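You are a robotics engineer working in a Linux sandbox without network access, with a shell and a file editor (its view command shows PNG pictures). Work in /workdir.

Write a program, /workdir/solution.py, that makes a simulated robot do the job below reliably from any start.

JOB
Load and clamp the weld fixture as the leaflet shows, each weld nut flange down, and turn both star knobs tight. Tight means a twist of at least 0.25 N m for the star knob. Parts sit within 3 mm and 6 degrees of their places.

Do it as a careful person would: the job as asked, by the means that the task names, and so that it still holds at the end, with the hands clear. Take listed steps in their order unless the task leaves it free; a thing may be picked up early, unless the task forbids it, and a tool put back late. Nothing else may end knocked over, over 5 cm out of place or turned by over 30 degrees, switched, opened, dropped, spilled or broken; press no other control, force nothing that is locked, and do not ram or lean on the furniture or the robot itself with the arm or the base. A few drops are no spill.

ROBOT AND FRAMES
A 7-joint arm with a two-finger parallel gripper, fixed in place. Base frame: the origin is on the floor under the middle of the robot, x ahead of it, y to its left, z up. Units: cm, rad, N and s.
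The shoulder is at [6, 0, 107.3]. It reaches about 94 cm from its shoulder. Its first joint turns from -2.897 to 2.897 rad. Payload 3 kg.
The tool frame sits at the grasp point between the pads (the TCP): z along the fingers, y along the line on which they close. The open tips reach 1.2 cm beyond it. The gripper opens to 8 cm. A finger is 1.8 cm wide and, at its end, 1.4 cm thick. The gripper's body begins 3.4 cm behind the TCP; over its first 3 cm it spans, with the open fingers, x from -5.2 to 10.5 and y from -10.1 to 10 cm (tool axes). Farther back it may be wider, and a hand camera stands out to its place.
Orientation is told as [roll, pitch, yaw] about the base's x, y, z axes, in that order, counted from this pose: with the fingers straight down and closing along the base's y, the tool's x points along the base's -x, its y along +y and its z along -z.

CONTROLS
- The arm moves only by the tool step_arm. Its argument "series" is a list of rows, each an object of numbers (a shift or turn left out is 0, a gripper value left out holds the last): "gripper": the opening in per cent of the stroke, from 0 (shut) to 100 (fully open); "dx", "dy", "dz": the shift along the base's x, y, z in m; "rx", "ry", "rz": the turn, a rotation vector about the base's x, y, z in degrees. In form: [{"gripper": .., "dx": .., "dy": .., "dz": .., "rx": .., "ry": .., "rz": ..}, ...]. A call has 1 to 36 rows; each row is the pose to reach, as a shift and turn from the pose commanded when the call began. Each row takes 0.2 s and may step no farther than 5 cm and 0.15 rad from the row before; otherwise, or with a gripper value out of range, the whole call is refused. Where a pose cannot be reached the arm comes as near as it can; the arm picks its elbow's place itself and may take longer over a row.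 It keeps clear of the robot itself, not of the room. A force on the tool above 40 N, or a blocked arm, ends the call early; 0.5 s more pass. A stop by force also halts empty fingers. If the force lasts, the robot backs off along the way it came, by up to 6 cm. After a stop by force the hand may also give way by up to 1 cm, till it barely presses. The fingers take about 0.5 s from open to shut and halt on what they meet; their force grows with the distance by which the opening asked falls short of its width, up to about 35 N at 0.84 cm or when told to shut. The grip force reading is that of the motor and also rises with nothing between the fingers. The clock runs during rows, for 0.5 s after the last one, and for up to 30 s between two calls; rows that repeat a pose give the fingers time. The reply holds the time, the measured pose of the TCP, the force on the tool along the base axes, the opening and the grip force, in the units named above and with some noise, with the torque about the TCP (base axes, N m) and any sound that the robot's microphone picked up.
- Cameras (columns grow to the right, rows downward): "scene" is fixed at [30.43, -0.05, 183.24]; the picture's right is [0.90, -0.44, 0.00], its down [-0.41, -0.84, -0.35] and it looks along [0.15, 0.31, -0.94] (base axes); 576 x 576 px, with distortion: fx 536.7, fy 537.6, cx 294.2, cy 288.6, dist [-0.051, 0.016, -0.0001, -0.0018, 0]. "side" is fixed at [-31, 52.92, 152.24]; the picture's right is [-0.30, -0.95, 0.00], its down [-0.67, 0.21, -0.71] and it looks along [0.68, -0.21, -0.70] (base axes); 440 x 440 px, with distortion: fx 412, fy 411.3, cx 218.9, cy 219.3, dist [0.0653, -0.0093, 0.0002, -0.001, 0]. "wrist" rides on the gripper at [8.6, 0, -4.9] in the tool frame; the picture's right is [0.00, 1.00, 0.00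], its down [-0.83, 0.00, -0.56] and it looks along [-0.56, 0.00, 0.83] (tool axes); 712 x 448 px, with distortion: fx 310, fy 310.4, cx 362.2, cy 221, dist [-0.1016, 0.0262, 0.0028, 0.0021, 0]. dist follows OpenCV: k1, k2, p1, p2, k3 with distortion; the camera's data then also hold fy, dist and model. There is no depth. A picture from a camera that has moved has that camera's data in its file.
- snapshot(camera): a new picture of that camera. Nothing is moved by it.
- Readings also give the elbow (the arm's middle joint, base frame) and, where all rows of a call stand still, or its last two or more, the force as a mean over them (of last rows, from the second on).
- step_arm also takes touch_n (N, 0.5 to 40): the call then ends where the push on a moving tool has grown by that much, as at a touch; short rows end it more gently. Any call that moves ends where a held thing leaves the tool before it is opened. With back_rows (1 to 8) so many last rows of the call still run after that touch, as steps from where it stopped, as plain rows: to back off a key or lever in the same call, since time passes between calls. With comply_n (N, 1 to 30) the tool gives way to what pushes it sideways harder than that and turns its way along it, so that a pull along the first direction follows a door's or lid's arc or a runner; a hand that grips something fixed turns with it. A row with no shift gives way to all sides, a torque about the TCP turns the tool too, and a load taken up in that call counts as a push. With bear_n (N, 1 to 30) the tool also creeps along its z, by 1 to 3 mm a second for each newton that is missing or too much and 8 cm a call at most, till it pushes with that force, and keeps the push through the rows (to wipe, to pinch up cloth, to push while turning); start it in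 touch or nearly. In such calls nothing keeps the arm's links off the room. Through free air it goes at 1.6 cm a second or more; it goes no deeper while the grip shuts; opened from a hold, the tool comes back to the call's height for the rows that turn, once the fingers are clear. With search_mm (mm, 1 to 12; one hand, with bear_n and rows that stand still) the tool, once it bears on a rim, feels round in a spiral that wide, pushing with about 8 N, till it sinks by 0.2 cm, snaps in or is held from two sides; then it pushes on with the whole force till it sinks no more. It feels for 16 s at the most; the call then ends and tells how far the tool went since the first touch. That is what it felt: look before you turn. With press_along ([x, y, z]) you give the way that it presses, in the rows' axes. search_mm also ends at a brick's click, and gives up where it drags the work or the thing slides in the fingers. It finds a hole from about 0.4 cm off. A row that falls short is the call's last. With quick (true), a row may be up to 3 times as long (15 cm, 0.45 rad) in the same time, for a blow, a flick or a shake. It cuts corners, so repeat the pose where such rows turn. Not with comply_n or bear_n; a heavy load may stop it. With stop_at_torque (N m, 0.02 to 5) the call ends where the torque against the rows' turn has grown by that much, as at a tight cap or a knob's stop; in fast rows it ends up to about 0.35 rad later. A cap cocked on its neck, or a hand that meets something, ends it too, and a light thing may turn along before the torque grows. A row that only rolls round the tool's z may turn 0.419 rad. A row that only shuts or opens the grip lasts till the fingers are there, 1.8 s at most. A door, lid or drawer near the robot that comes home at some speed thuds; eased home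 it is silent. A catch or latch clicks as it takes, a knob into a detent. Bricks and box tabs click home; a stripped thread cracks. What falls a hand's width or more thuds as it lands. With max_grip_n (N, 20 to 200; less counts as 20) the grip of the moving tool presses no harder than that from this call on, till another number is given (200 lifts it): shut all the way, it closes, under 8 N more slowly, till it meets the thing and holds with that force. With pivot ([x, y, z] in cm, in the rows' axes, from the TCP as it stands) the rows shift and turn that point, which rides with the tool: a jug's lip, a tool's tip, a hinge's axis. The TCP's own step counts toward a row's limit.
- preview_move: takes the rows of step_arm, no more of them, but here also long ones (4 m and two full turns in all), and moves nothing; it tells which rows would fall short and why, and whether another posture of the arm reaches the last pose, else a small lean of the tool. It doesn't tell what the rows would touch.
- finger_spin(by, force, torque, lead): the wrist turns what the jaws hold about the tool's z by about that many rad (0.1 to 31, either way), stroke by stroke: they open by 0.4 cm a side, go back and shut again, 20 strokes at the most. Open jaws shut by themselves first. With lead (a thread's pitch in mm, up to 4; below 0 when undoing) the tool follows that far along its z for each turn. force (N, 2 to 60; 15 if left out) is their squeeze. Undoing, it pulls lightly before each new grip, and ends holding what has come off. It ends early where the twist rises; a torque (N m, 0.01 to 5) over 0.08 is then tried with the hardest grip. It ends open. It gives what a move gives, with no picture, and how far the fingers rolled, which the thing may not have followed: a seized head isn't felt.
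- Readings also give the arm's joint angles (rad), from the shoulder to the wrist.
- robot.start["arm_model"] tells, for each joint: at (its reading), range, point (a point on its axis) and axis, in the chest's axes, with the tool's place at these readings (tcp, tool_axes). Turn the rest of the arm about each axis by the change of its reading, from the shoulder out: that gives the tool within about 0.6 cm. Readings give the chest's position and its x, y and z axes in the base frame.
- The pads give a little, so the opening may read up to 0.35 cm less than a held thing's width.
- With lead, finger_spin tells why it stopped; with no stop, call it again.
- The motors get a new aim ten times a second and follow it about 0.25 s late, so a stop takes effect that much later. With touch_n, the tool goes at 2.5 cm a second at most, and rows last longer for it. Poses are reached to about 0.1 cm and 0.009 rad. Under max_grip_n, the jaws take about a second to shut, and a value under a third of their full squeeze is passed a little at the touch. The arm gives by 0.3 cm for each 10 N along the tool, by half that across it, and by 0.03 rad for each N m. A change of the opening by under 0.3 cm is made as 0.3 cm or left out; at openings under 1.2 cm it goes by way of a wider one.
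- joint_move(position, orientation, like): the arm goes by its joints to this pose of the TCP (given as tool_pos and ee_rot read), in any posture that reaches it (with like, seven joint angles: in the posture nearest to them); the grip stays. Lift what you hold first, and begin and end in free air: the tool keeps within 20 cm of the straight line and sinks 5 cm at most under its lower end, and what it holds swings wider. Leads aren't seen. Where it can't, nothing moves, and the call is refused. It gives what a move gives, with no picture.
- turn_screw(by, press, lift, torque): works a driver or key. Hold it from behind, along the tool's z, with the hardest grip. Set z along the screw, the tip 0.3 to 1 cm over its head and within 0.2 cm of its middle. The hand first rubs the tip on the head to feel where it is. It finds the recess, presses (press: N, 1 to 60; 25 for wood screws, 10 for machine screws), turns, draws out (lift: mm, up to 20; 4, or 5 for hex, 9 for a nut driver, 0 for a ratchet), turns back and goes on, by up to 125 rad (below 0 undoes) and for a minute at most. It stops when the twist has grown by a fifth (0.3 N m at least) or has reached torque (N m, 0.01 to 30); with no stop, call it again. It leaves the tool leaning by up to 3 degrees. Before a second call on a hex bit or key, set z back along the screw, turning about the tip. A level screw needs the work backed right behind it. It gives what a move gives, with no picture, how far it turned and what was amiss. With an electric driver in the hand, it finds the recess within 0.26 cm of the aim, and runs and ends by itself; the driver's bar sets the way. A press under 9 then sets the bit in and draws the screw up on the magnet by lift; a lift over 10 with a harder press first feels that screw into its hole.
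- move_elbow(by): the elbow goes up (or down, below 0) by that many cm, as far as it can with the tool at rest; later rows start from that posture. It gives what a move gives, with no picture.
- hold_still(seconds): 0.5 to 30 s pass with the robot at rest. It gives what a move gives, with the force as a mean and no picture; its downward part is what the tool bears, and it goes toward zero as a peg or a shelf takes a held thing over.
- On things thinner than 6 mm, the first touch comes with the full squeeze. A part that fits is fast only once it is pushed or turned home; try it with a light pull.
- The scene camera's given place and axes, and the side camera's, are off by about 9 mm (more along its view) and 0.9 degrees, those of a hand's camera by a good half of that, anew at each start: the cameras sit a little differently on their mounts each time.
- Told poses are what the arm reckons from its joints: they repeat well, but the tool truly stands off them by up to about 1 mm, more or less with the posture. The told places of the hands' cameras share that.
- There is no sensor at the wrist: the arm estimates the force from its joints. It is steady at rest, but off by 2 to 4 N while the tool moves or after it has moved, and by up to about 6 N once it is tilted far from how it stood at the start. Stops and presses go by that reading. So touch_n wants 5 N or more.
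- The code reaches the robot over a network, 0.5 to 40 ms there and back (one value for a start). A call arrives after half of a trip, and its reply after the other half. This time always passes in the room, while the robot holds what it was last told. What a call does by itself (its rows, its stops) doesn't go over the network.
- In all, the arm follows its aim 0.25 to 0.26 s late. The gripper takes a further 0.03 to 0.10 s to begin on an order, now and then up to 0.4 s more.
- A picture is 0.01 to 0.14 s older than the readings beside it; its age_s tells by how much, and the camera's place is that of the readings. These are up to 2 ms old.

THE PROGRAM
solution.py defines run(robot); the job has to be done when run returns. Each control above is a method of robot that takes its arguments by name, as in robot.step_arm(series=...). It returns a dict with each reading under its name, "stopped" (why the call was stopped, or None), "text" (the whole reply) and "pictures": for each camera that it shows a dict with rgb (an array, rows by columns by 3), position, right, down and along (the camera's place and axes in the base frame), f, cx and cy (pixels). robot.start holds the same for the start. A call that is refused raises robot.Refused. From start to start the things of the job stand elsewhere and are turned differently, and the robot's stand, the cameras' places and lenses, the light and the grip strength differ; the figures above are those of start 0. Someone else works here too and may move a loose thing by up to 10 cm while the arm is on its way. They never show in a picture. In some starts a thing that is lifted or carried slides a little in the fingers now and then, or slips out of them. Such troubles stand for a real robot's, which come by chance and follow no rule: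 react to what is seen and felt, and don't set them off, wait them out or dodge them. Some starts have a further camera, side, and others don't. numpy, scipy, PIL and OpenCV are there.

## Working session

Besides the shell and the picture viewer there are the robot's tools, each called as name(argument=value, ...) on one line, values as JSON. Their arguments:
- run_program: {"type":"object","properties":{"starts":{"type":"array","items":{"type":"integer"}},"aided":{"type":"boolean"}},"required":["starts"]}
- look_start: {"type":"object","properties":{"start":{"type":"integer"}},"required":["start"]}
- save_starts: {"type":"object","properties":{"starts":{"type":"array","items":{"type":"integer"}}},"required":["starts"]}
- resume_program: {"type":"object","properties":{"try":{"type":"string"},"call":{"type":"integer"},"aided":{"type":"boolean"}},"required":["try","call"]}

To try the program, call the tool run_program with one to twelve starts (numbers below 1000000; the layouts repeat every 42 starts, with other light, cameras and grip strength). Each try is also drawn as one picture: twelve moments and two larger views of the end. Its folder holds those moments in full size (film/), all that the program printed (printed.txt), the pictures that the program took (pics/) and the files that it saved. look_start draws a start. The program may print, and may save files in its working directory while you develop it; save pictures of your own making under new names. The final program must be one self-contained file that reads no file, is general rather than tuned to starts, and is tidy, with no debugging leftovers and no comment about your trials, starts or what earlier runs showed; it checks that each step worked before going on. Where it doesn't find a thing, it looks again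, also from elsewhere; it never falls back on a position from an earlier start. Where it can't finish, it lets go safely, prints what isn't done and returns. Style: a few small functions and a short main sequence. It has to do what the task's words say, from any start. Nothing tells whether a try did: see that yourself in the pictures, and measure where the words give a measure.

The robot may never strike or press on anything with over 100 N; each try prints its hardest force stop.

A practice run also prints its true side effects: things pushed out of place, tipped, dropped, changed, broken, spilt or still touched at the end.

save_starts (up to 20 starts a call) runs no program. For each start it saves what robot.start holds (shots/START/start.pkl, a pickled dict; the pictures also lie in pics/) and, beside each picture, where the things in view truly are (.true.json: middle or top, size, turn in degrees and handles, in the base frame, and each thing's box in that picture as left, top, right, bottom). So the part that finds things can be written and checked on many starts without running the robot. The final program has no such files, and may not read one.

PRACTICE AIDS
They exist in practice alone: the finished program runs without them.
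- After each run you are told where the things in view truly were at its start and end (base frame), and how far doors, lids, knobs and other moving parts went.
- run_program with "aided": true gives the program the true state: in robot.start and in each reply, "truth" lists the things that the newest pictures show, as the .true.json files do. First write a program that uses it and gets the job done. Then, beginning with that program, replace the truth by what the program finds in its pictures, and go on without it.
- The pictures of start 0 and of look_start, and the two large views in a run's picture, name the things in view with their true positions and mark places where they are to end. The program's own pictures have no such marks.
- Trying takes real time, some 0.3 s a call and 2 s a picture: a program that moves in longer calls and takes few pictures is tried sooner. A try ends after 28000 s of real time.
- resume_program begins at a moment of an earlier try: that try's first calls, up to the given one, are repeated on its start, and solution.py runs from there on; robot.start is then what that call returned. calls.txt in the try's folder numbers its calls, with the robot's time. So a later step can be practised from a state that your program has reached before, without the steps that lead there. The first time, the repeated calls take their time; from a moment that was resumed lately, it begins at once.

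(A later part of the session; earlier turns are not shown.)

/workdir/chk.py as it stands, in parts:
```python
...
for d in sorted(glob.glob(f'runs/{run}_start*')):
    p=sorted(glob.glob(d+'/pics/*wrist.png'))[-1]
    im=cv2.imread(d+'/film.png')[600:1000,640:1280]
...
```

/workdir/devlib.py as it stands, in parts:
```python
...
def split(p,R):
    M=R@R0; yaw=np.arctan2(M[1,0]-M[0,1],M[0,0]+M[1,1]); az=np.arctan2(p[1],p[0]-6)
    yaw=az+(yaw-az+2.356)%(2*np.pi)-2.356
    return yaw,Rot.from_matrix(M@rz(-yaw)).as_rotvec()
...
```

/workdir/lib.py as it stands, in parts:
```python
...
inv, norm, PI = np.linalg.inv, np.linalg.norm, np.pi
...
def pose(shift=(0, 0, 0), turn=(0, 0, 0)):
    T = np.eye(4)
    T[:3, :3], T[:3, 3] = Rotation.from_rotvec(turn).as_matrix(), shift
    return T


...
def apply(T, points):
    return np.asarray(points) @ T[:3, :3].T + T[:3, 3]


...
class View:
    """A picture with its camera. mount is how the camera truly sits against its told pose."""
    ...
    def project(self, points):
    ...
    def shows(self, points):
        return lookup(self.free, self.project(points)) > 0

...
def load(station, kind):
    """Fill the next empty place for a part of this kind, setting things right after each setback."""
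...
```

View /workdir/v/j219.png

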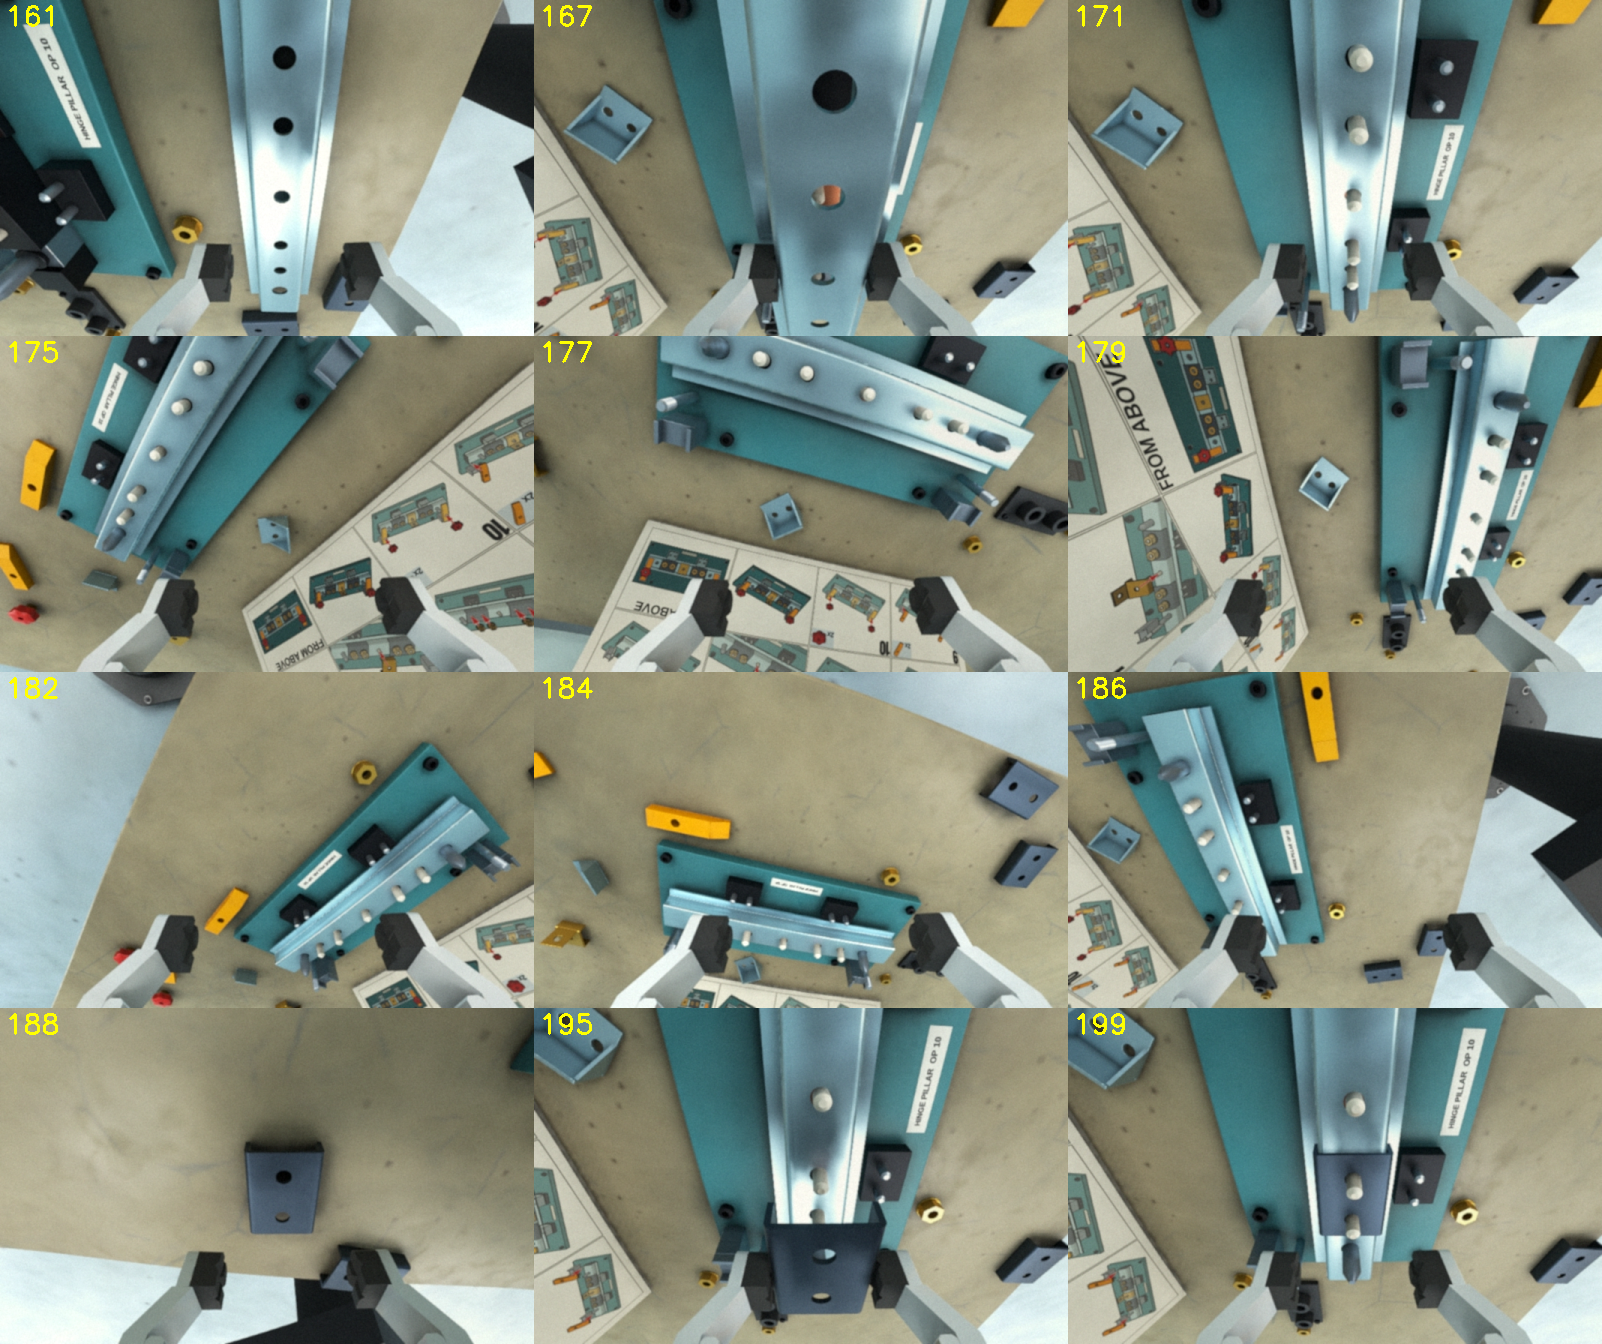

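```bash
cd /workdir && python - <<'E'
import cv2,numpy as np
ids="201 208 210 212 214 221 226 228 236".split()
ims=[]
for i in ids:
    im=cv2.resize(cv2.imread(f'runs/037_start219/pics/{i}_wrist.png'),(534,336),interpolation=cv2.INTER_AREA)
    cv2.putText(im,i,(5,25),0,0.9,(0,255,255),2); ims.append(im)
cv2.imwrite('v/j219.png',np.vstack([np.hstack(ims[i:i+3]) for i in range(0,9,3)]))
E
sed -n 170,200p runs/037_start219/calls.txt | tr '\n' ';'
```

```text
170 470.2 s snapshot;171 472.7 s step_arm;172 472.7 s snapshot;173 475.3 s step_arm;174 476.3 s step_arm;175 477.2 s step_arm;176 478.3 s step_arm;177 482.4 s step_arm;178 482.5 s snapshot;179 485.4 s step_arm;180 485.4 s snapshot;181 488.1 s step_arm;182 488.1 s snapshot;183 501.1 s step_arm;184 501.1 s snapshot;185 503.7 s step_arm;186 505.4 s step_arm;187 506.6 s step_arm;188 507.5 s step_arm;189 510.0 s step_arm;190 510.0 s snapshot;191 514.7 s step_arm;192 525.5 s step_arm;193 526.7 s step_arm;194 527.6 s step_arm;195 527.6 s snapshot;196 532.1 s step_arm;197 532.1 s snapshot;198 534.9 s step_arm;199 536.0 s step_arm;200 536.7 s step_arm;
```

View /workdir/v/j219.png

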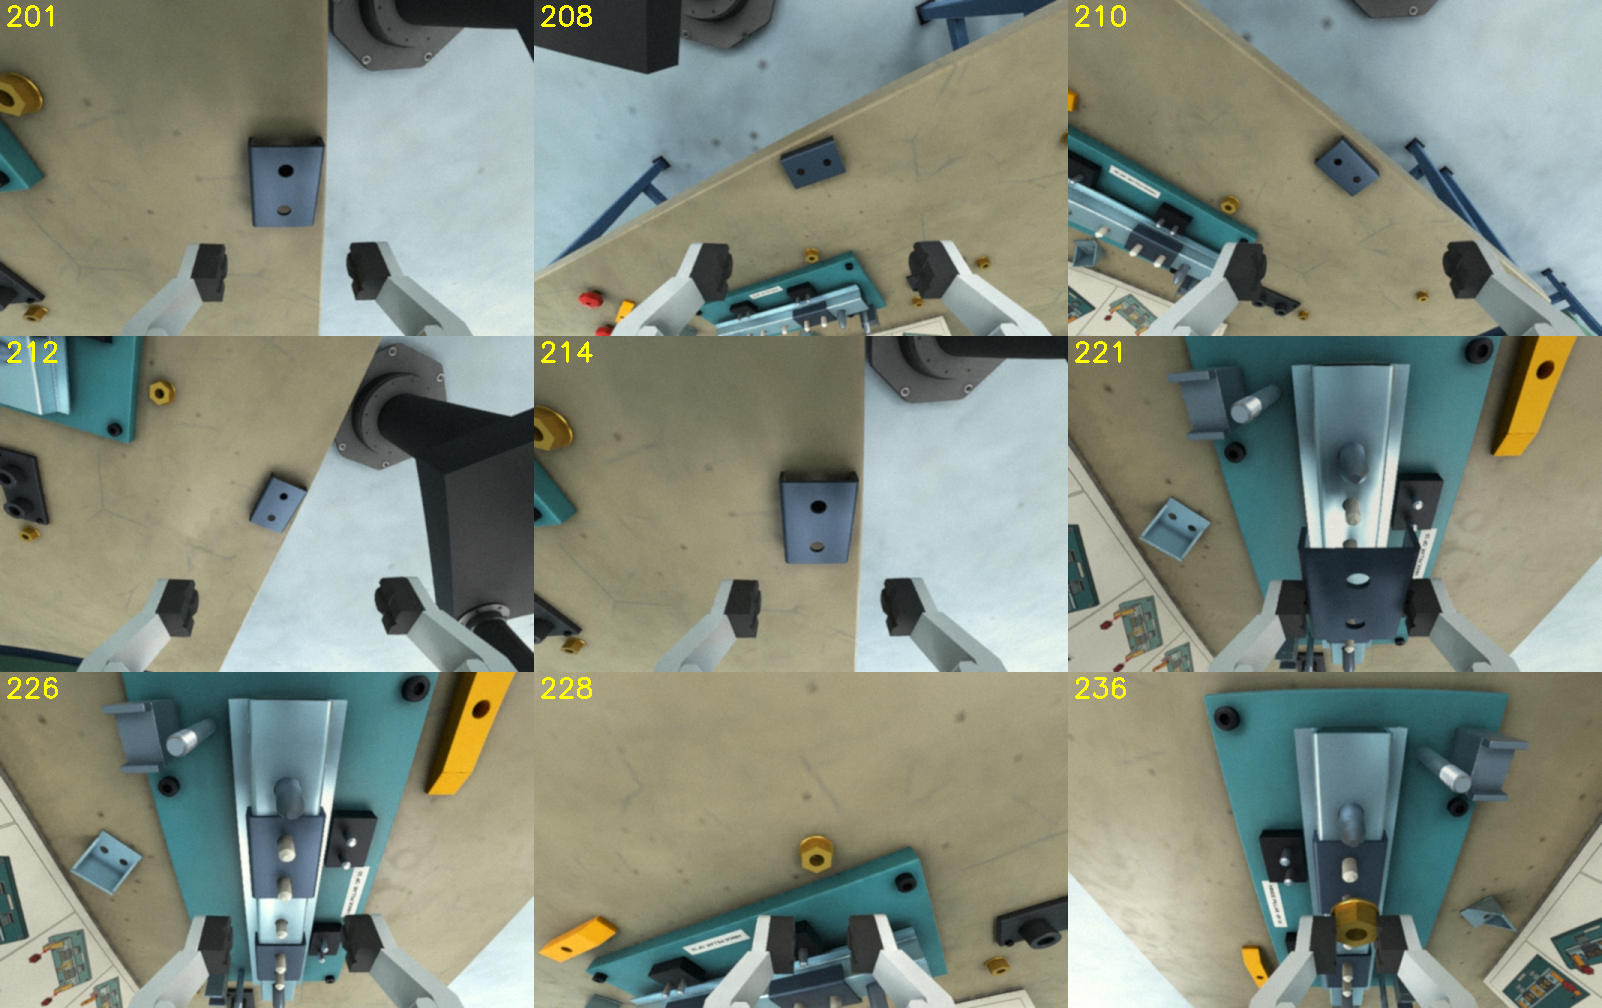

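```bash
cd /workdir && python - <<'E'
import cv2,numpy as np,json
def c(i,x,y,w=200,h=150):
    im=cv2.imread(f'runs/037_start219/pics/{i}_wrist.png')[y:y+h,x:x+w]
    j=json.load(open(f'runs/037_start219/pics/{i}_wrist.json')); print(i,np.round(j['position'],1),np.round(j['along'],2))
    return cv2.resize(im,None,fx=3.5,fy=3.5,interpolation=cv2.INTER_CUBIC)
cv2.imwrite('v/j219.png',np.vstack([np.hstack([c(201,300,165),c(214,300,165)]),np.hstack([c(208,280,130),c(210,280,140)])]))
E
```

```text
201 [26.9 32.9 86. ] [-0.36  0.42 -0.84]
214 [26.6 32.9 85.6] [-0.35  0.44 -0.83]
208 [ 9.  35.6 96.4] [ 0.5   0.15 -0.85]
210 [20.5 26.5 96.4] [ 0.03  0.51 -0.86]
```

View /workdir/v/j219.png

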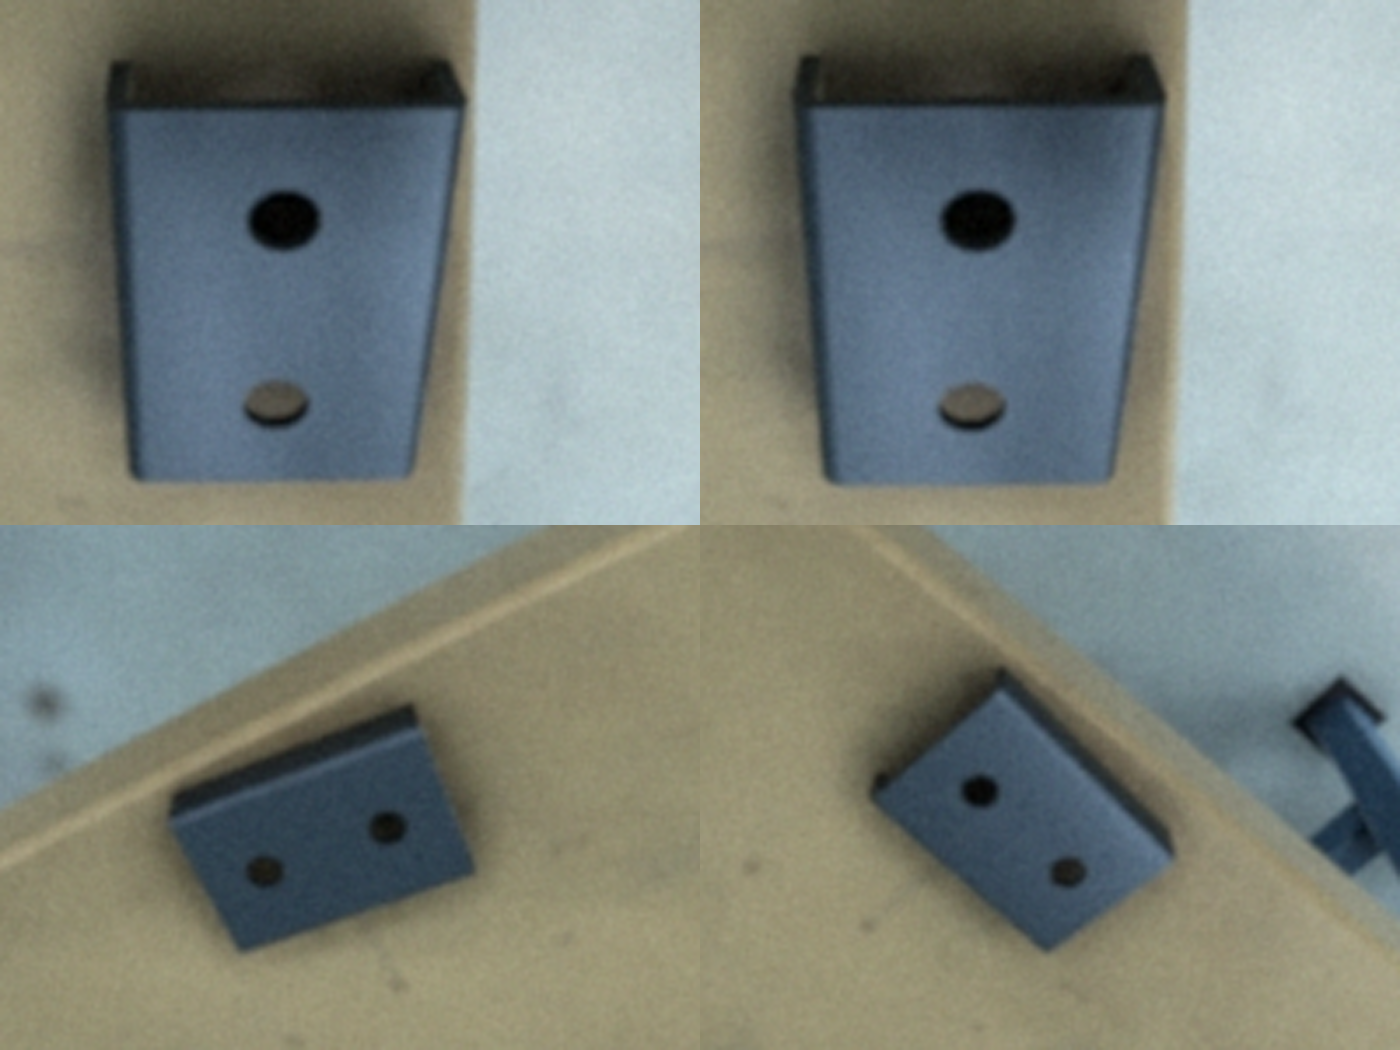

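```bash
cd /workdir && cp solution.py final_a.py && md5sum solution.py && cat > solution.py <<'E'
def run(robot):
    print(robot.start["text"][:1500])
E
```

```text
362e810d5fc6324a55493483cb890841  solution.py
```

resume_program(try="037_start219", call=174)

```text
start 219: the program ran to its end; ended at 476 s after 0 calls; force stops 1, the hardest at 40 N; side effects: wf doubler0 is still touched; picture: runs/038_start219/film.png
truly, at the start (base frame, cm): backing block middle [17.5, 82.9, 76.0], turned 151.0 degrees; hinge pillar middle [34.5, 35.8, 74.9], turned -45.0 degrees; door stay bracket middle [82.4, 31.8, 75.9], turned 133.0 degrees; pilot pin middle [40.3, 77.7, 76.5], turned -172.0 degrees; hinge doubler middle [21.0, 39.5, 74.7], turned -51.0 degrees; angle cleat middle [62.5, 51.2, 75.2], turned 179.0 degrees; clamp strap middle [64.3, 13.4, 74.6], turned -108.0 degrees; pilot pin middle [51.2, 56.2, 76.5], turned 149.0 degrees; hinge doubler middle [20.7, 50.4, 74.7], turned -127.0 degrees; angle cleat middle [68.8, 25.6, 75.2], turned -119.0 degrees; clamp strap middle [52.0, 26.8, 74.6], turned -133.0 degrees; weld nut middle [36.1, 44.0, 74.5], turned -161.0 degrees; weld nut middle [44.0, 66.8, 74.5], turned -141.0 degrees; weld nut middle [31.3, 71.5, 74.5], turned -151.0 degrees; weld nut middle [9.6, 67.0, 74.5], turned 16.0 degrees; star knob middle [73.9, 8.4, 75.0], turned -11.0 degrees
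truly, at the end (base frame, cm): backing block middle [50.6, 43.6, 77.4], turned 135.0 degrees; hinge pillar middle [50.5, 43.6, 77.2], turned -45.0 degrees; door stay bracket middle [82.4, 31.8, 75.9], turned 133.0 degrees; pilot pin middle [57.8, 36.3, 78.3], turned 147.0 degrees; hinge doubler middle [21.1, 39.6, 74.7], turned -51.0 degrees; angle cleat middle [62.5, 51.2, 75.2], turned 179.0 degrees; clamp strap middle [64.3, 13.4, 74.6], turned -108.0 degrees; pilot pin middle [43.3, 50.8, 78.3], turned 164.0 degrees; hinge doubler middle [46.5, 47.6, 77.8], turned 135.0 degrees; angle cleat middle [68.8, 25.6, 75.2], turned -119.0 degrees; clamp strap middle [52.0, 26.8, 74.6], turned -133.0 degrees; weld nut middle [36.1, 44.0, 74.5], turned -161.0 degrees; weld nut middle [44.0, 66.8, 74.5], turned -141.0 degrees; weld nut middle [31.3, 71.5, 74.5], turned -151.0 degrees; weld nut middle [9.6, 67.0, 74.5], turned 16.0 degrees; star knob middle [73.9, 8.4, 75.0], turned -11.0 degrees
t: 476.3
tool_pos: [21.31, 39.33, 75.95]
ee_rot: [0.014, 0.014, 2.25]
wrist_force: [-0.9, 0.5, 0.6]
mean force: [-0.96, 0.29, 1.34]
ft_torque: [0.03, -0.2, 0.02]
gripper_width: 4.18
gripper_force: 18.0
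joint angles: [1.225, 0.387, -0.021, 2.595, 0.009, 0.178, -1.052]
elbow: [12.8, 18.42, 133.41]
joints allow a turn about the tool's z of: [3.84, -3.491]
chest position: [0.01, -0.01, 107.31]
chest axes: [[1.0, 0.0, 0.0], [0.0, 1.0, 0.0], [0.0, 0.0, 1.0]]
stops so far: 1, the hardest at 40 N
stopped in row 1: the force on the tool passed its limit at 40 N (the readings are from after the stop); the commanded pose is now the measured one
```

```bash
cd /workdir && cp final_a.py solution.py && md5sum solution.py
```

```text
362e810d5fc6324a55493483cb890841  solution.py
```

run_program(starts=[253,254,256,259,262,264,268,272,277,281])

```text
start 253: the program ran to its end; ended at 920 s after 433 calls; force stops 0; side effects: none; picture: runs/039_start253/film.png
truly, at the start (base frame, cm): backing block middle [55.9, 28.5, 76.0], turned 162.0 degrees; hinge pillar middle [50.5, 0.0, 74.9], turned -88.0 degrees; door stay bracket middle [52.4, -40.4, 75.9], turned 171.0 degrees; pilot pin middle [48.0, 32.3, 76.5], turned 69.0 degrees; hinge doubler middle [51.9, 21.5, 74.7], turned 179.0 degrees; angle cleat middle [46.0, -23.6, 75.2], turned 142.0 degrees; clamp strap middle [60.6, -28.0, 74.6], turned 180.0 degrees; pilot pin middle [75.7, 4.3, 76.5], turned 171.0 degrees; hinge doubler middle [67.2, 38.4, 74.7], turned -148.0 degrees; angle cleat middle [63.5, -46.1, 75.2], turned 174.0 degrees; clamp strap middle [70.3, -32.2, 74.6], turned 40.0 degrees; weld nut middle [52.1, 41.8, 74.5], turned 34.0 degrees; weld nut middle [68.5, 20.8, 74.5], turned 146.0 degrees; weld nut middle [57.7, 15.5, 74.5], turned 27.0 degrees; weld nut middle [64.2, 29.8, 74.5], turned -8.0 degrees; star knob middle [43.7, -2.8, 75.0], turned 0.0 degrees
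truly, at the end (base frame, cm): backing block middle [66.5, 0.0, 77.4], turned 90.0 degrees; hinge pillar middle [66.5, 0.1, 77.2], turned -90.0 degrees; door stay bracket middle [66.5, 0.1, 79.0], turned -90.0 degrees; pilot pin middle [66.5, -10.3, 78.3], turned 19.0 degrees; hinge doubler middle [66.4, 5.8, 77.8], turned 90.0 degrees; angle cleat middle [62.6, 5.8, 77.7], turned -90.0 degrees; clamp strap middle [69.4, 12.7, 78.8], turned -90.0 degrees; pilot pin middle [66.5, 10.3, 78.3], turned -97.0 degrees; hinge doubler middle [66.5, -5.9, 77.8], turned 90.0 degrees; angle cleat middle [62.5, -5.9, 77.7], turned -90.0 degrees; clamp strap middle [69.6, -12.9, 78.8], turned -90.0 degrees; weld nut middle [66.5, -4.4, 78.9], turned -30.0 degrees; weld nut middle [66.5, -7.4, 78.9], turned 150.0 degrees; weld nut middle [66.5, 7.3, 78.9], turned -30.0 degrees; weld nut middle [66.5, 4.3, 78.9], turned -30.0 degrees; star knob middle [70.7, 12.8, 80.4], turned -34.0 degrees
The fixture is loaded and both knobs are tight.

start 254: the program ran to its end; ended at 1113 s after 506 calls; force stops 0; side effects: none; picture: runs/039_start254/film.png
truly, at the start (base frame, cm): backing block middle [9.7, 54.0, 76.0], turned -1.0 degrees; hinge pillar middle [29.5, 33.4, 74.9], turned -55.0 degrees; door stay bracket middle [43.0, 53.9, 75.9], turned -10.0 degrees; pilot pin middle [18.7, 57.2, 76.5], turned 20.0 degrees; hinge doubler middle [23.8, 72.9, 74.7], turned 41.0 degrees; angle cleat middle [46.2, 19.2, 75.2], turned 29.0 degrees; clamp strap middle [67.7, -4.2, 74.6], turned -162.0 degrees; pilot pin middle [7.0, 44.9, 76.5], turned -176.0 degrees; hinge doubler middle [13.0, 61.9, 74.7], turned 132.0 degrees; angle cleat middle [54.6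, 13.9, 75.2], turned -97.0 degrees; clamp strap middle [65.8, 17.5, 74.6], turned 155.0 degrees; weld nut middle [19.4, 30.9, 74.5], turned 132.0 degrees; weld nut middle [30.0, 52.7, 74.5], turned -118.0 degrees; weld nut middle [12.1, 41.6, 74.5], turned 173.0 degrees; weld nut middle [32.4, 61.6, 74.5], turned 26.0 degrees; star knob middle [65.6, 35.0, 75.0], turned 168.0 degrees
truly, at the end (base frame, cm): backing block middle [43.5, 36.4, 77.4], turned -45.0 degrees; hinge pillar middle [43.5, 36.4, 77.2], turned -45.0 degrees; door stay bracket middle [43.5, 36.4, 79.0], turned -46.0 degrees; pilot pin middle [36.2, 43.7, 78.3], turned 37.0 degrees; hinge doubler middle [47.6, 32.3, 77.8], turned -45.0 degrees; angle cleat middle [44.8, 29.5, 77.7], turned -45.0 degrees; clamp strap middle [54.7, 29.4, 78.8], turned -45.0 degrees; pilot pin middle [50.8, 29.1, 78.3], turned 139.0 degrees; hinge doubler middle [39.4, 40.5, 77.8], turned 135.0 degrees; angle cleat middle [36.7, 37.7, 77.7], turned -45.0 degrees; clamp strap middle [36.5, 47.6, 78.8], turned -45.0 degrees; weld nut middle [40.5, 39.5, 78.9], turned 74.0 degrees; weld nut middle [48.6, 31.3, 78.9], turned -165.0 degrees; weld nut middle [46.5, 33.4, 78.9], turned 134.0 degrees; weld nut middle [38.4, 41.6, 78.9], turned -45.0 degrees; star knob middle [37.4, 48.4, 80.4], turned 71.0 degrees
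pillar: the pillar didn't come up
doubler: the doubler didn't come up
knob: the knob didn't come up
The fixture is loaded and both knobs are tight.

start 256: the program ran to its end; ended at 1097 s after 495 calls; force stops 0; side effects: none; picture: runs/039_start256/film.png
truly, at the start (base frame, cm): backing block middle [78.4, 34.8, 76.0], turned 141.0 degrees; hinge pillar middle [45.4, -1.8, 74.9], turned -93.0 degrees; door stay bracket middle [81.2, -29.9, 75.9], turned 95.0 degrees; pilot pin middle [52.5, 0.4, 76.5], turned 58.0 degrees; hinge doubler middle [62.0, 25.0, 74.7], turned -82.0 degrees; angle cleat middle [68.6, -39.9, 75.2], turned 148.0 degrees; clamp strap middle [43.4, -31.6, 74.6], turned -54.0 degrees; pilot pin middle [40.1, 15.9, 76.5], turned -10.0 degrees; hinge doubler middle [64.8, 39.5, 74.7], turned -40.0 degrees; angle cleat middle [56.5, -23.4, 75.2], turned -139.0 degrees; clamp strap middle [50.0, -47.3, 74.6], turned 72.0 degrees; weld nut middle [72.6, 30.2, 74.5], turned 96.0 degrees; weld nut middle [52.1, 42.0, 74.5], turned -84.0 degrees; weld nut middle [54.8, 33.2, 74.5], turned -68.0 degrees; weld nut middle [41.7, 23.9, 74.5], turned -137.0 degrees; star knob middle [64.4, -20.2, 75.0], turned 43.0 degrees
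truly, at the end (base frame, cm): backing block middle [61.5, 0.0, 77.4], turned 90.0 degrees; hinge pillar middle [61.5, 0.1, 77.2], turned -90.0 degrees; door stay bracket middle [61.5, 0.0, 79.0], turned -90.0 degrees; pilot pin middle [61.5, 10.4, 78.3], turned 73.0 degrees; hinge doubler middle [61.5, -5.8, 77.8], turned -90.0 degrees; angle cleat middle [57.6, -5.8, 77.7], turned -90.0 degrees; clamp strap middle [64.6, 12.8, 78.8], turned -90.0 degrees; pilot pin middle [61.5, -10.2, 78.3], turned -47.0 degrees; hinge doubler middle [61.5, 5.8, 77.8], turned -90.0 degrees; angle cleat middle [57.6, 5.8, 77.7], turned -90.0 degrees; clamp strap middle [64.4, -12.8, 78.8], turned -90.0 degrees; weld nut middle [61.5, 7.4, 78.9], turned 30.0 degrees; weld nut middle [61.5, -7.3, 78.9], turned -150.0 degrees; weld nut middle [61.5, -4.3, 78.9], turned -90.0 degrees; weld nut middle [61.5, 4.3, 78.9], turned -150.0 degrees; star knob middle [65.7, 12.8, 80.4], turned 24.0 degrees
doubler: the doubler didn't come up
nut: a move stopped in row 9: the held thing left the tool
nut: the nut didn't come up
The fixture is loaded and both knobs are tight.

start 259: the program ran to its end; ended at 1165 s after 523 calls; force stops 0; side effects: none; picture: runs/039_start259/film.png
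truly, at the start (base frame, cm): backing block middle [62.7, 24.1, 76.0], turned -37.0 degrees; hinge pillar middle [49.6, 7.7, 74.9], turned -107.0 degrees; door stay bracket middle [77.6, 8.4, 75.9], turned 12.0 degrees; pilot pin middle [47.1, 25.8, 76.5], turned -51.0 degrees; hinge doubler middle [77.2, 39.2, 74.7], turned 55.0 degrees; angle cleat middle [65.1, -14.7, 75.2], turned 87.0 degrees; clamp strap middle [56.7, -21.2, 74.6], turned -131.0 degrees; pilot pin middle [58.2, 31.8, 76.5], turned -164.0 degrees; hinge doubler middle [54.7, 50.4, 74.7], turned -86.0 degrees; angle cleat middle [82.0, -29.2, 75.2], turned 44.0 degrees; clamp strap middle [67.8, -26.2, 74.6], turned -65.0 degrees; weld nut middle [60.9, 41.4, 74.5], turned 150.0 degrees; weld nut middle [66.9, 51.6, 74.5], turned -101.0 degrees; weld nut middle [79.9, 16.8, 74.5], turned 73.0 degrees; weld nut middle [69.0, 38.0, 74.5], turned 49.0 degrees; star knob middle [73.0, -33.8, 75.0], turned 30.0 degrees
truly, at the end (base frame, cm): backing block middle [66.4, 5.0, 77.4], turned -90.0 degrees; hinge pillar middle [66.4, 5.0, 77.2], turned -90.0 degrees; door stay bracket middle [66.4, 5.0, 79.0], turned -90.0 degrees; pilot pin middle [66.5, -5.2, 78.3], turned -70.0 degrees; hinge doubler middle [66.4, -0.7, 77.8], turned 90.0 degrees; angle cleat middle [62.5, 10.9, 77.7], turned -90.0 degrees; clamp strap middle [69.4, 17.8, 78.8], turned -90.0 degrees; pilot pin middle [66.5, 15.3, 78.3], turned 180.0 degrees; hinge doubler middle [66.4, 10.9, 77.8], turned -90.0 degrees; angle cleat middle [62.6, -0.8, 77.7], turned -90.0 degrees; clamp strap middle [69.5, -7.8, 78.8], turned -90.0 degrees; weld nut middle [66.4, 9.3, 78.9], turned 150.0 degrees; weld nut middle [66.5, -2.3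, 78.9], turned -150.0 degrees; weld nut middle [66.5, 0.8, 78.9], turned 90.0 degrees; weld nut middle [66.4, 12.3, 78.9], turned 30.0 degrees; star knob middle [70.7, -7.8, 80.4], turned 11.0 degrees
nut: the grip missed the nut
knob: the knob didn't come up
The fixture is loaded and both knobs are tight.

start 262: the program ran to its end; ended at 1023 s after 479 calls; force stops 0; side effects: none; picture: runs/039_start262/film.png
truly, at the start (base frame, cm): backing block middle [58.2, 24.8, 76.0], turned -51.0 degrees; hinge pillar middle [46.5, -8.0, 74.9], turned 90.0 degrees; door stay bracket middle [77.3, -47.4, 75.9], turned -130.0 degrees; pilot pin middle [65.6, 6.9, 76.5], turned 145.0 degrees; hinge doubler middle [50.5, 36.6, 74.7], turned -134.0 degrees; angle cleat middle [46.3, -27.8, 75.2], turned -176.0 degrees; clamp strap middle [69.0, -31.2, 74.6], turned -32.0 degrees; pilot pin middle [74.2, -17.9, 76.5], turned -64.0 degrees; hinge doubler middle [53.3, 16.8, 74.7], turned -107.0 degrees; angle cleat middle [50.0, -52.1, 75.2], turned -146.0 degrees; clamp strap middle [52.9, -38.9, 74.6], turned -70.0 degrees; weld nut middle [71.4, -6.1, 74.5], turned -94.0 degrees; weld nut middle [43.4, 12.2, 74.5], turned 164.0 degrees; weld nut middle [38.2, 0.1, 74.5], turned -148.0 degrees; weld nut middle [72.4, 21.6, 74.5], turned -130.0 degrees; star knob middle [38.6, -13.6, 75.0], turned 173.0 degrees
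truly, at the end (base frame, cm): backing block middle [61.5, -9.9, 77.4], turned -90.0 degrees; hinge pillar middle [61.5, -10.0, 77.2], turned 90.0 degrees; door stay bracket middle [61.6, -9.9, 79.0], turned -90.0 degrees; pilot pin middle [61.5, 0.3, 78.3], turned 150.0 degrees; hinge doubler middle [61.6, -15.8, 77.8], turned 90.0 degrees; angle cleat middle [57.5, -4.2, 77.7], turned -90.0 degrees; clamp strap middle [64.5, 2.8, 78.8], turned -90.0 degrees; pilot pin middle [61.5, -20.3, 78.3], turned -155.0 degrees; hinge doubler middle [61.6, -4.1, 77.8], turned -90.0 degrees; angle cleat middle [57.6, -15.8, 77.7], turned -90.0 degrees; clamp strap middle [64.5, -22.8, 78.8], turned -90.0 degrees; weld nut middle [61.6, -14.3, 78.9], turned -90.0 degrees; weld nut middle [61.6, -2.7, 78.9], turned 151.0 degrees; weld nut middle [61.6, -5.6, 78.9], turned -150.0 degrees; weld nut middle [61.6, -17.2, 78.9], turned -150.0 degrees; star knob middle [65.7, 2.8, 80.4], turned -113.0 degrees
nut: a move stopped in row 8: the held thing left the tool
The fixture is loaded and both knobs are tight.

start 264: the program ran to its end; ended at 1106 s after 495 calls; force stops 0; side effects: none; picture: runs/039_start264/film.png
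truly, at the start (base frame, cm): backing block middle [30.1, 41.5, 76.0], turned -63.0 degrees; hinge pillar middle [39.4, 24.8, 74.9], turned -47.0 degrees; door stay bracket middle [60.6, 2.9, 75.9], turned 54.0 degrees; pilot pin middle [48.6, 55.6, 76.5], turned 34.0 degrees; hinge doubler middle [35.5, 69.8, 74.7], turned -76.0 degrees; angle cleat middle [60.0, 43.6, 75.2], turned -154.0 degrees; clamp strap middle [58.1, 17.0, 74.6], turned -45.0 degrees; pilot pin middle [28.5, 26.0, 76.5], turned 21.0 degrees; hinge doubler middle [30.9, 53.7, 74.7], turned -66.0 degrees; angle cleat middle [84.2, 23.1, 75.2], turned -140.0 degrees; clamp strap middle [75.5, 21.2, 74.6], turned 167.0 degrees; weld nut middle [20.8, 47.9, 74.5], turned 103.0 degrees; weld nut middle [38.3, 35.4, 74.5], turned -55.0 degrees; weld nut middle [14.4, 51.7, 74.5], turned -116.0 degrees; weld nut middle [6.6, 53.4, 74.5], turned 31.0 degrees; star knob middle [83.5, 13.7, 75.0], turned 29.0 degrees
truly, at the end (base frame, cm): backing block middle [50.6, 36.4, 77.4], turned -45.0 degrees; hinge pillar middle [50.6, 36.4, 77.2], turned -45.0 degrees; door stay bracket middle [50.7, 36.4, 79.0], turned -45.0 degrees; pilot pin middle [43.3, 43.7, 78.3], turned -42.0 degrees; hinge doubler middle [54.6, 32.3, 77.8], turned -45.0 degrees; angle cleat middle [43.7, 37.7, 77.7], turned -45.0 degrees; clamp strap middle [43.6, 47.5, 78.8], turned -46.0 degrees; pilot pin middle [57.9, 29.1, 78.3], turned 14.0 degrees; hinge doubler middle [46.5, 40.5, 77.8], turned -45.0 degrees; angle cleat middle [51.9, 29.5, 77.7], turned -45.0 degrees; clamp strap middle [61.8, 29.5, 78.8], turned -44.0 degrees; weld nut middle [47.5, 39.5, 78.9], turned 75.0 degrees; weld nut middle [45.5, 41.6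, 78.9], turned 15.0 degrees; weld nut middle [53.6, 33.3, 78.9], turned -166.0 degrees; weld nut middle [55.7, 31.3, 78.9], turned -45.0 degrees; star knob middle [44.5, 48.4, 80.4], turned -65.0 degrees
block: the block is not where it was
nut: the way down to the nut is blocked
nut: the way down to the nut is blocked
nut: a move stopped in row 6: the held thing left the tool
cleat: a move stopped in row 7: the held thing left the tool
The fixture is loaded and both knobs are tight.

start 268: the program ran to its end; ended at 869 s after 412 calls; force stops 0; side effects: none; picture: runs/039_start268/film.png
truly, at the start (base frame, cm): backing block middle [2.2, 53.6, 76.0], turned -75.0 degrees; hinge pillar middle [19.6, 41.6, 74.9], turned -51.0 degrees; door stay bracket middle [55.5, 20.9, 75.9], turned 107.0 degrees; pilot pin middle [40.0, 57.0, 76.5], turned -73.0 degrees; hinge doubler middle [8.5, 64.2, 74.7], turned 63.0 degrees; angle cleat middle [52.3, 4.3, 75.2], turned -123.0 degrees; clamp strap middle [61.6, 34.6, 74.6], turned -130.0 degrees; pilot pin middle [27.0, 74.4, 76.5], turned 94.0 degrees; hinge doubler middle [-6.8, 61.3, 74.7], turned -158.0 degrees; angle cleat middle [64.0, 14.4, 75.2], turned 123.0 degrees; clamp strap middle [45.8, 11.0, 74.6], turned -137.0 degrees; weld nut middle [20.5, 71.7, 74.5], turned 108.0 degrees; weld nut middle [10.5, 74.4, 74.5], turned -29.0 degrees; weld nut middle [20.0, 56.5, 74.5], turned -161.0 degrees; weld nut middle [31.3, 70.8, 74.5], turned 78.0 degrees; star knob middle [70.8, 25.1, 75.0], turned 167.0 degrees
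truly, at the end (base frame, cm): backing block middle [39.9, 39.9, 77.4], turned -45.0 degrees; hinge pillar middle [39.9, 40.0, 77.2], turned -45.0 degrees; door stay bracket middle [40.0, 39.9, 79.0], turned -45.0 degrees; pilot pin middle [32.7, 47.3, 78.3], turned -31.0 degrees; hinge doubler middle [35.9, 44.0, 77.8], turned -45.0 degrees; angle cleat middle [41.3, 33.1, 77.7], turned -45.0 degrees; clamp strap middle [51.1, 33.0, 78.8], turned -45.0 degrees; pilot pin middle [47.2, 32.7, 78.3], turned 80.0 degrees; hinge doubler middle [44.0, 35.9, 77.8], turned 135.0 degrees; angle cleat middle [33.1, 41.3, 77.7], turned -45.0 degrees; clamp strap middle [33.1, 51.1, 78.8], turned -45.0 degrees; weld nut middle [43.0, 37.0, 78.9], turned 74.0 degrees; weld nut middle [45.1, 34.8, 78.9], turned -45.0 degrees; weld nut middle [34.8, 45.1, 78.9], turned -165.0 degrees; weld nut middle [36.9, 43.1, 78.9], turned 75.0 degrees; star knob middle [33.9, 52.0, 80.4], turned 132.0 degrees
The fixture is loaded and both knobs are tight.

start 272: the program ran to its end; ended at 1014 s after 448 calls; force stops 0; side effects: none; picture: runs/039_start272/film.png
truly, at the start (base frame, cm): backing block middle [26.1, 65.2, 76.0], turned 53.0 degrees; hinge pillar middle [34.1, 43.5, 74.9], turned -43.0 degrees; door stay bracket middle [70.0, 28.3, 75.9], turned 178.0 degrees; pilot pin middle [21.1, 42.5, 76.5], turned 94.0 degrees; hinge doubler middle [34.8, 76.7, 74.7], turned -138.0 degrees; angle cleat middle [57.2, 31.3, 75.2], turned -31.0 degrees; clamp strap middle [61.0, 52.4, 74.6], turned 48.0 degrees; pilot pin middle [14.8, 79.6, 76.5], turned -138.0 degrees; hinge doubler middle [2.6, 63.1, 74.7], turned -46.0 degrees; angle cleat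 middle [68.0, 1.9, 75.2], turned 125.0 degrees; clamp strap middle [55.5, 19.1, 74.6], turned 37.0 degrees; weld nut middle [16.0, 67.9, 74.5], turned 78.0 degrees; weld nut middle [22.5, 74.6, 74.5], turned 95.0 degrees; weld nut middle [26.7, 40.3, 74.5], turned 33.0 degrees; weld nut middle [24.1, 58.4, 74.5], turned 26.0 degrees; star knob middle [39.1, 26.5, 75.0], turned -57.0 degrees
truly, at the end (base frame, cm): backing block middle [47.0, 47.0, 77.4], turned -45.0 degrees; hinge pillar middle [47.0, 47.0, 77.2], turned -45.0 degrees; door stay bracket middle [47.1, 47.0, 79.0], turned -45.0 degrees; pilot pin middle [39.8, 54.3, 78.3], turned 109.0 degrees; hinge doubler middle [51.1, 43.0, 77.8], turned 135.0 degrees; angle cleat middle [48.4, 40.2, 77.7], turned -45.0 degrees; clamp strap middle [58.2, 40.1, 78.8], turned -45.0 degrees; pilot pin middle [54.3, 39.8, 78.3], turned -154.0 degrees; hinge doubler middle [42.9, 51.2, 77.8], turned -45.0 degrees; angle cleat middle [40.2, 48.3, 77.7], turned -45.0 degrees; clamp strap middle [40.0, 58.2, 78.8], turned -45.0 degrees; weld nut middle [52.2, 41.9, 78.9], turned 15.0 degrees; weld nut middle [50.1, 44.0, 78.9], turned 76.0 degrees; weld nut middle [44.0, 50.1, 78.9], turned 15.0 degrees; weld nut middle [41.9, 52.2, 78.9], turned 15.0 degrees; star knob middle [40.9, 59.0, 80.4], turned 7.0 degrees
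The fixture is loaded and both knobs are tight.

start 277: the program ran to its end; ended at 938 s after 442 calls; force stops 0; side effects: none; picture: runs/039_start277/film.png
truly, at the start (base frame, cm): backing block middle [34.1, 81.7, 76.0], turned -106.0 degrees; hinge pillar middle [39.2, 35.8, 74.9], turned -40.0 degrees; door stay bracket middle [71.2, 7.8, 75.9], turned 9.0 degrees; pilot pin middle [49.6, 67.1, 76.5], turned -136.0 degrees; hinge doubler middle [12.5, 54.1, 74.7], turned 161.0 degrees; angle cleat middle [87.0, 30.5, 75.2], turned 25.0 degrees; clamp strap middle [71.0, 16.4, 74.6], turned -144.0 degrees; pilot pin middle [23.3, 66.3, 76.5], turned 117.0 degrees; hinge doubler middle [20.7, 75.6, 74.7], turned 47.0 degrees; angle cleat middle [59.4, 17.9, 75.2], turned 27.0 degrees; clamp strap middle [57.3, 24.6, 74.6], turned 120.0 degrees; weld nut middle [32.4, 53.2, 74.5], turned -66.0 degrees; weld nut middle [41.6, 74.2, 74.5], turned -126.0 degrees; weld nut middle [34.9, 61.9, 74.5], turned 101.0 degrees; weld nut middle [23.2, 58.8, 74.5], turned -14.0 degrees; star knob middle [26.9, 33.5, 75.0], turned 146.0 degrees
truly, at the end (base frame, cm): backing block middle [50.6, 43.5, 77.4], turned -45.0 degrees; hinge pillar middle [50.5, 43.5, 77.2], turned -45.0 degrees; door stay bracket middle [50.6, 43.5, 79.0], turned -45.0 degrees; pilot pin middle [43.3, 50.8, 78.3], turned 177.0 degrees; hinge doubler middle [46.4, 47.7, 77.8], turned 135.0 degrees; angle cleat middle [51.8, 36.6, 77.7], turned -45.0 degrees; clamp strap middle [61.7, 36.6, 78.8], turned -45.0 degrees; pilot pin middle [57.8, 36.2, 78.3], turned 95.0 degrees; hinge doubler middle [54.6, 39.4, 77.8], turned -45.0 degrees; angle cleat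 middle [43.7, 44.8, 77.7], turned -45.0 degrees; clamp strap middle [43.6, 54.6, 78.8], turned -45.0 degrees; weld nut middle [45.3, 48.7, 78.9], turned -45.0 degrees; weld nut middle [55.7, 38.3, 78.9], turned -165.0 degrees; weld nut middle [47.5, 46.5, 78.9], turned 15.0 degrees; weld nut middle [53.6, 40.5, 78.9], turned -45.0 degrees; star knob middle [44.5, 55.5, 80.4], turned 70.0 degrees
nut: a move stopped in row 7: the held thing left the tool
The fixture is loaded and both knobs are tight.

start 281: the program ran to its end; ended at 1065 s after 489 calls; force stops 0; side effects: none; picture: runs/039_start281/film.png
truly, at the start (base frame, cm): backing block middle [70.6, 43.2, 76.0], turned 64.0 degrees; hinge pillar middle [44.7, 10.5, 74.9], turned 72.0 degrees; door stay bracket middle [57.0, -26.5, 75.9], turned 75.0 degrees; pilot pin middle [56.7, 31.9, 76.5], turned -74.0 degrees; hinge doubler middle [47.7, 32.7, 74.7], turned 143.0 degrees; angle cleat middle [50.5, -27.1, 75.2], turned 72.0 degrees; clamp strap middle [46.6, -38.8, 74.6], turned -21.0 degrees; pilot pin middle [55.9, 17.9, 76.5], turned -113.0 degrees; hinge doubler middle [45.2, 42.6, 74.7], turned 149.0 degrees; angle cleat middle [66.4, -30.9, 75.2], turned 107.0 degrees; clamp strap middle [36.4, -36.6, 74.6], turned -48.0 degrees; weld nut middle [66.6, 8.4, 74.5], turned 110.0 degrees; weld nut middle [60.7, 31.0, 74.5], turned 87.0 degrees; weld nut middle [71.9, 27.7, 74.5], turned -45.0 degrees; weld nut middle [34.8, 16.7, 74.5], turned 99.0 degrees; star knob middle [42.3, -26.3, 75.0], turned -85.0 degrees
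truly, at the end (base frame, cm): backing block middle [56.4, -4.9, 77.4], turned 90.0 degrees; hinge pillar middle [56.4, -5.0, 77.2], turned 90.0 degrees; door stay bracket middle [56.5, -5.0, 79.0], turned -90.0 degrees; pilot pin middle [56.5, -15.2, 78.3], turned -105.0 degrees; hinge doubler middle [56.5, 0.8, 77.8], turned 90.0 degrees; angle cleat middle [52.5, 0.9, 77.7], turned -90.0 degrees; clamp strap middle [59.6, 7.8, 78.8], turned -90.0 degrees; pilot pin middle [56.5, 5.4, 78.3], turned -97.0 degrees; hinge doubler middle [56.5, -10.8, 77.8], turned 90.0 degrees; angle cleat middle [52.5, -10.8, 77.7], turned -90.0 degrees; clamp strap middle [59.5, -17.8, 78.8], turned -90.0 degrees; weld nut middle [56.5, -12.3, 78.9], turned 30.0 degrees; weld nut middle [56.5, -0.7, 78.9], turned 31.0 degrees; weld nut middle [56.5, -9.3, 78.9], turned -91.0 degrees; weld nut middle [56.5, 2.3, 78.9], turned 90.0 degrees; star knob middle [60.7, 7.8, 80.4], turned 26.0 degrees
block: the block didn't come up
The fixture is loaded and both knobs are tight.
```

```bash
cd /workdir && cat > nuts.py <<'E'
import sys,glob,json,cv2,numpy as np
import solution as S
FIX={210:(50.55,36.4,-45),215:(57.6,36.4,-45),219:(50.55,43.5,-45),224:(51.5,-10,-90),228:(36.4,43.5,-45),233:(54.15,32.9,-45),237:(47.05,32.9,-45),242:(50.6,36.4,-45),246:(47,40,-45),251:(43.5,43.5,-45),
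253:(66.5,0,-90),254:(43.5,36.4,-45),256:(61.5,0,-90),259:(66.45,5.05,-90),262:(61.5,-10,-90),264:(50.6,36.4,-45),268:(39.95,40,-45),272:(47.05,47.05,-45),277:(50.55,43.5,-45),281:(56.5,-4.95,-90)}
def view(p):
    j=json.load(open(p[:-3]+'json')); j['rgb']=cv2.imread(p); return S.View(j,opening=5)
rows=[]
for s,(x,y,a) in FIX.items():
    d=glob.glob(f'runs/03[79]_start{s}')[0]; F=S.pose((x,y,74),(0,0,np.radians(a)))
    ps=sorted(glob.glob(d+'/pics/*wrist.png'))[-26:]; vs=[view(p) for p in ps]
    row=[]
    for nx in(-7.3,-4.3,4.3,7.3):
        P=S.apply(F,[(nx,0,4.9)])
        def cost(v):
            e=v.camera[:3,3]-P[0]; u=v.project(P)[0]
            return np.linalg.norm(e)+100*(not(v.shows(P)[0] and 40<u[0]<670 and 35<u[1]<290))+10*abs(e[2]/np.linalg.norm(e)-0.72)
        v=min(vs[-16:],key=cost); u=v.project(P)[0]; r=int(310*1.9/np.linalg.norm(v.camera[:3,3]-P[0]))
        im=cv2.resize(cv2.getRectSubPix(v.rgb,(2*r,2*r),tuple(u)),(150,150),interpolation=cv2.INTER_CUBIC); row.append(im)
    row=np.hstack(row); cv2.putText(row,str(s),(2,16),0,0.6,(0,255,255),2); rows.append(row)
cv2.imwrite('v/nuts.png',np.hstack([np.vstack(rows[:10]),np.zeros((1500,20,3),np.uint8),np.vstack(rows[10:])]))
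E
python nuts.py; ls runs/039_start264/pics | grep wrist.png | tr '\n' ' ' | sed 's/_wrist.png//g'
```

```text
000 002 005 009 013 019 023 026 029 031 034 036 038 041 048 053 056 063 068 071 075 078 080 083 090 095 097 104 109 111 118 122 125 131 136 138 143 145 147 150 154 156 158 161 167 172 175 181 186 188 198 200 202 204 211 215 218 225 229 231 238 242 245 255 257 259 262 268 272 277 287 289 291 295 306 308 310 313 320 325 329 335 341 344 350 355 358 364 449 451 458 542 
```

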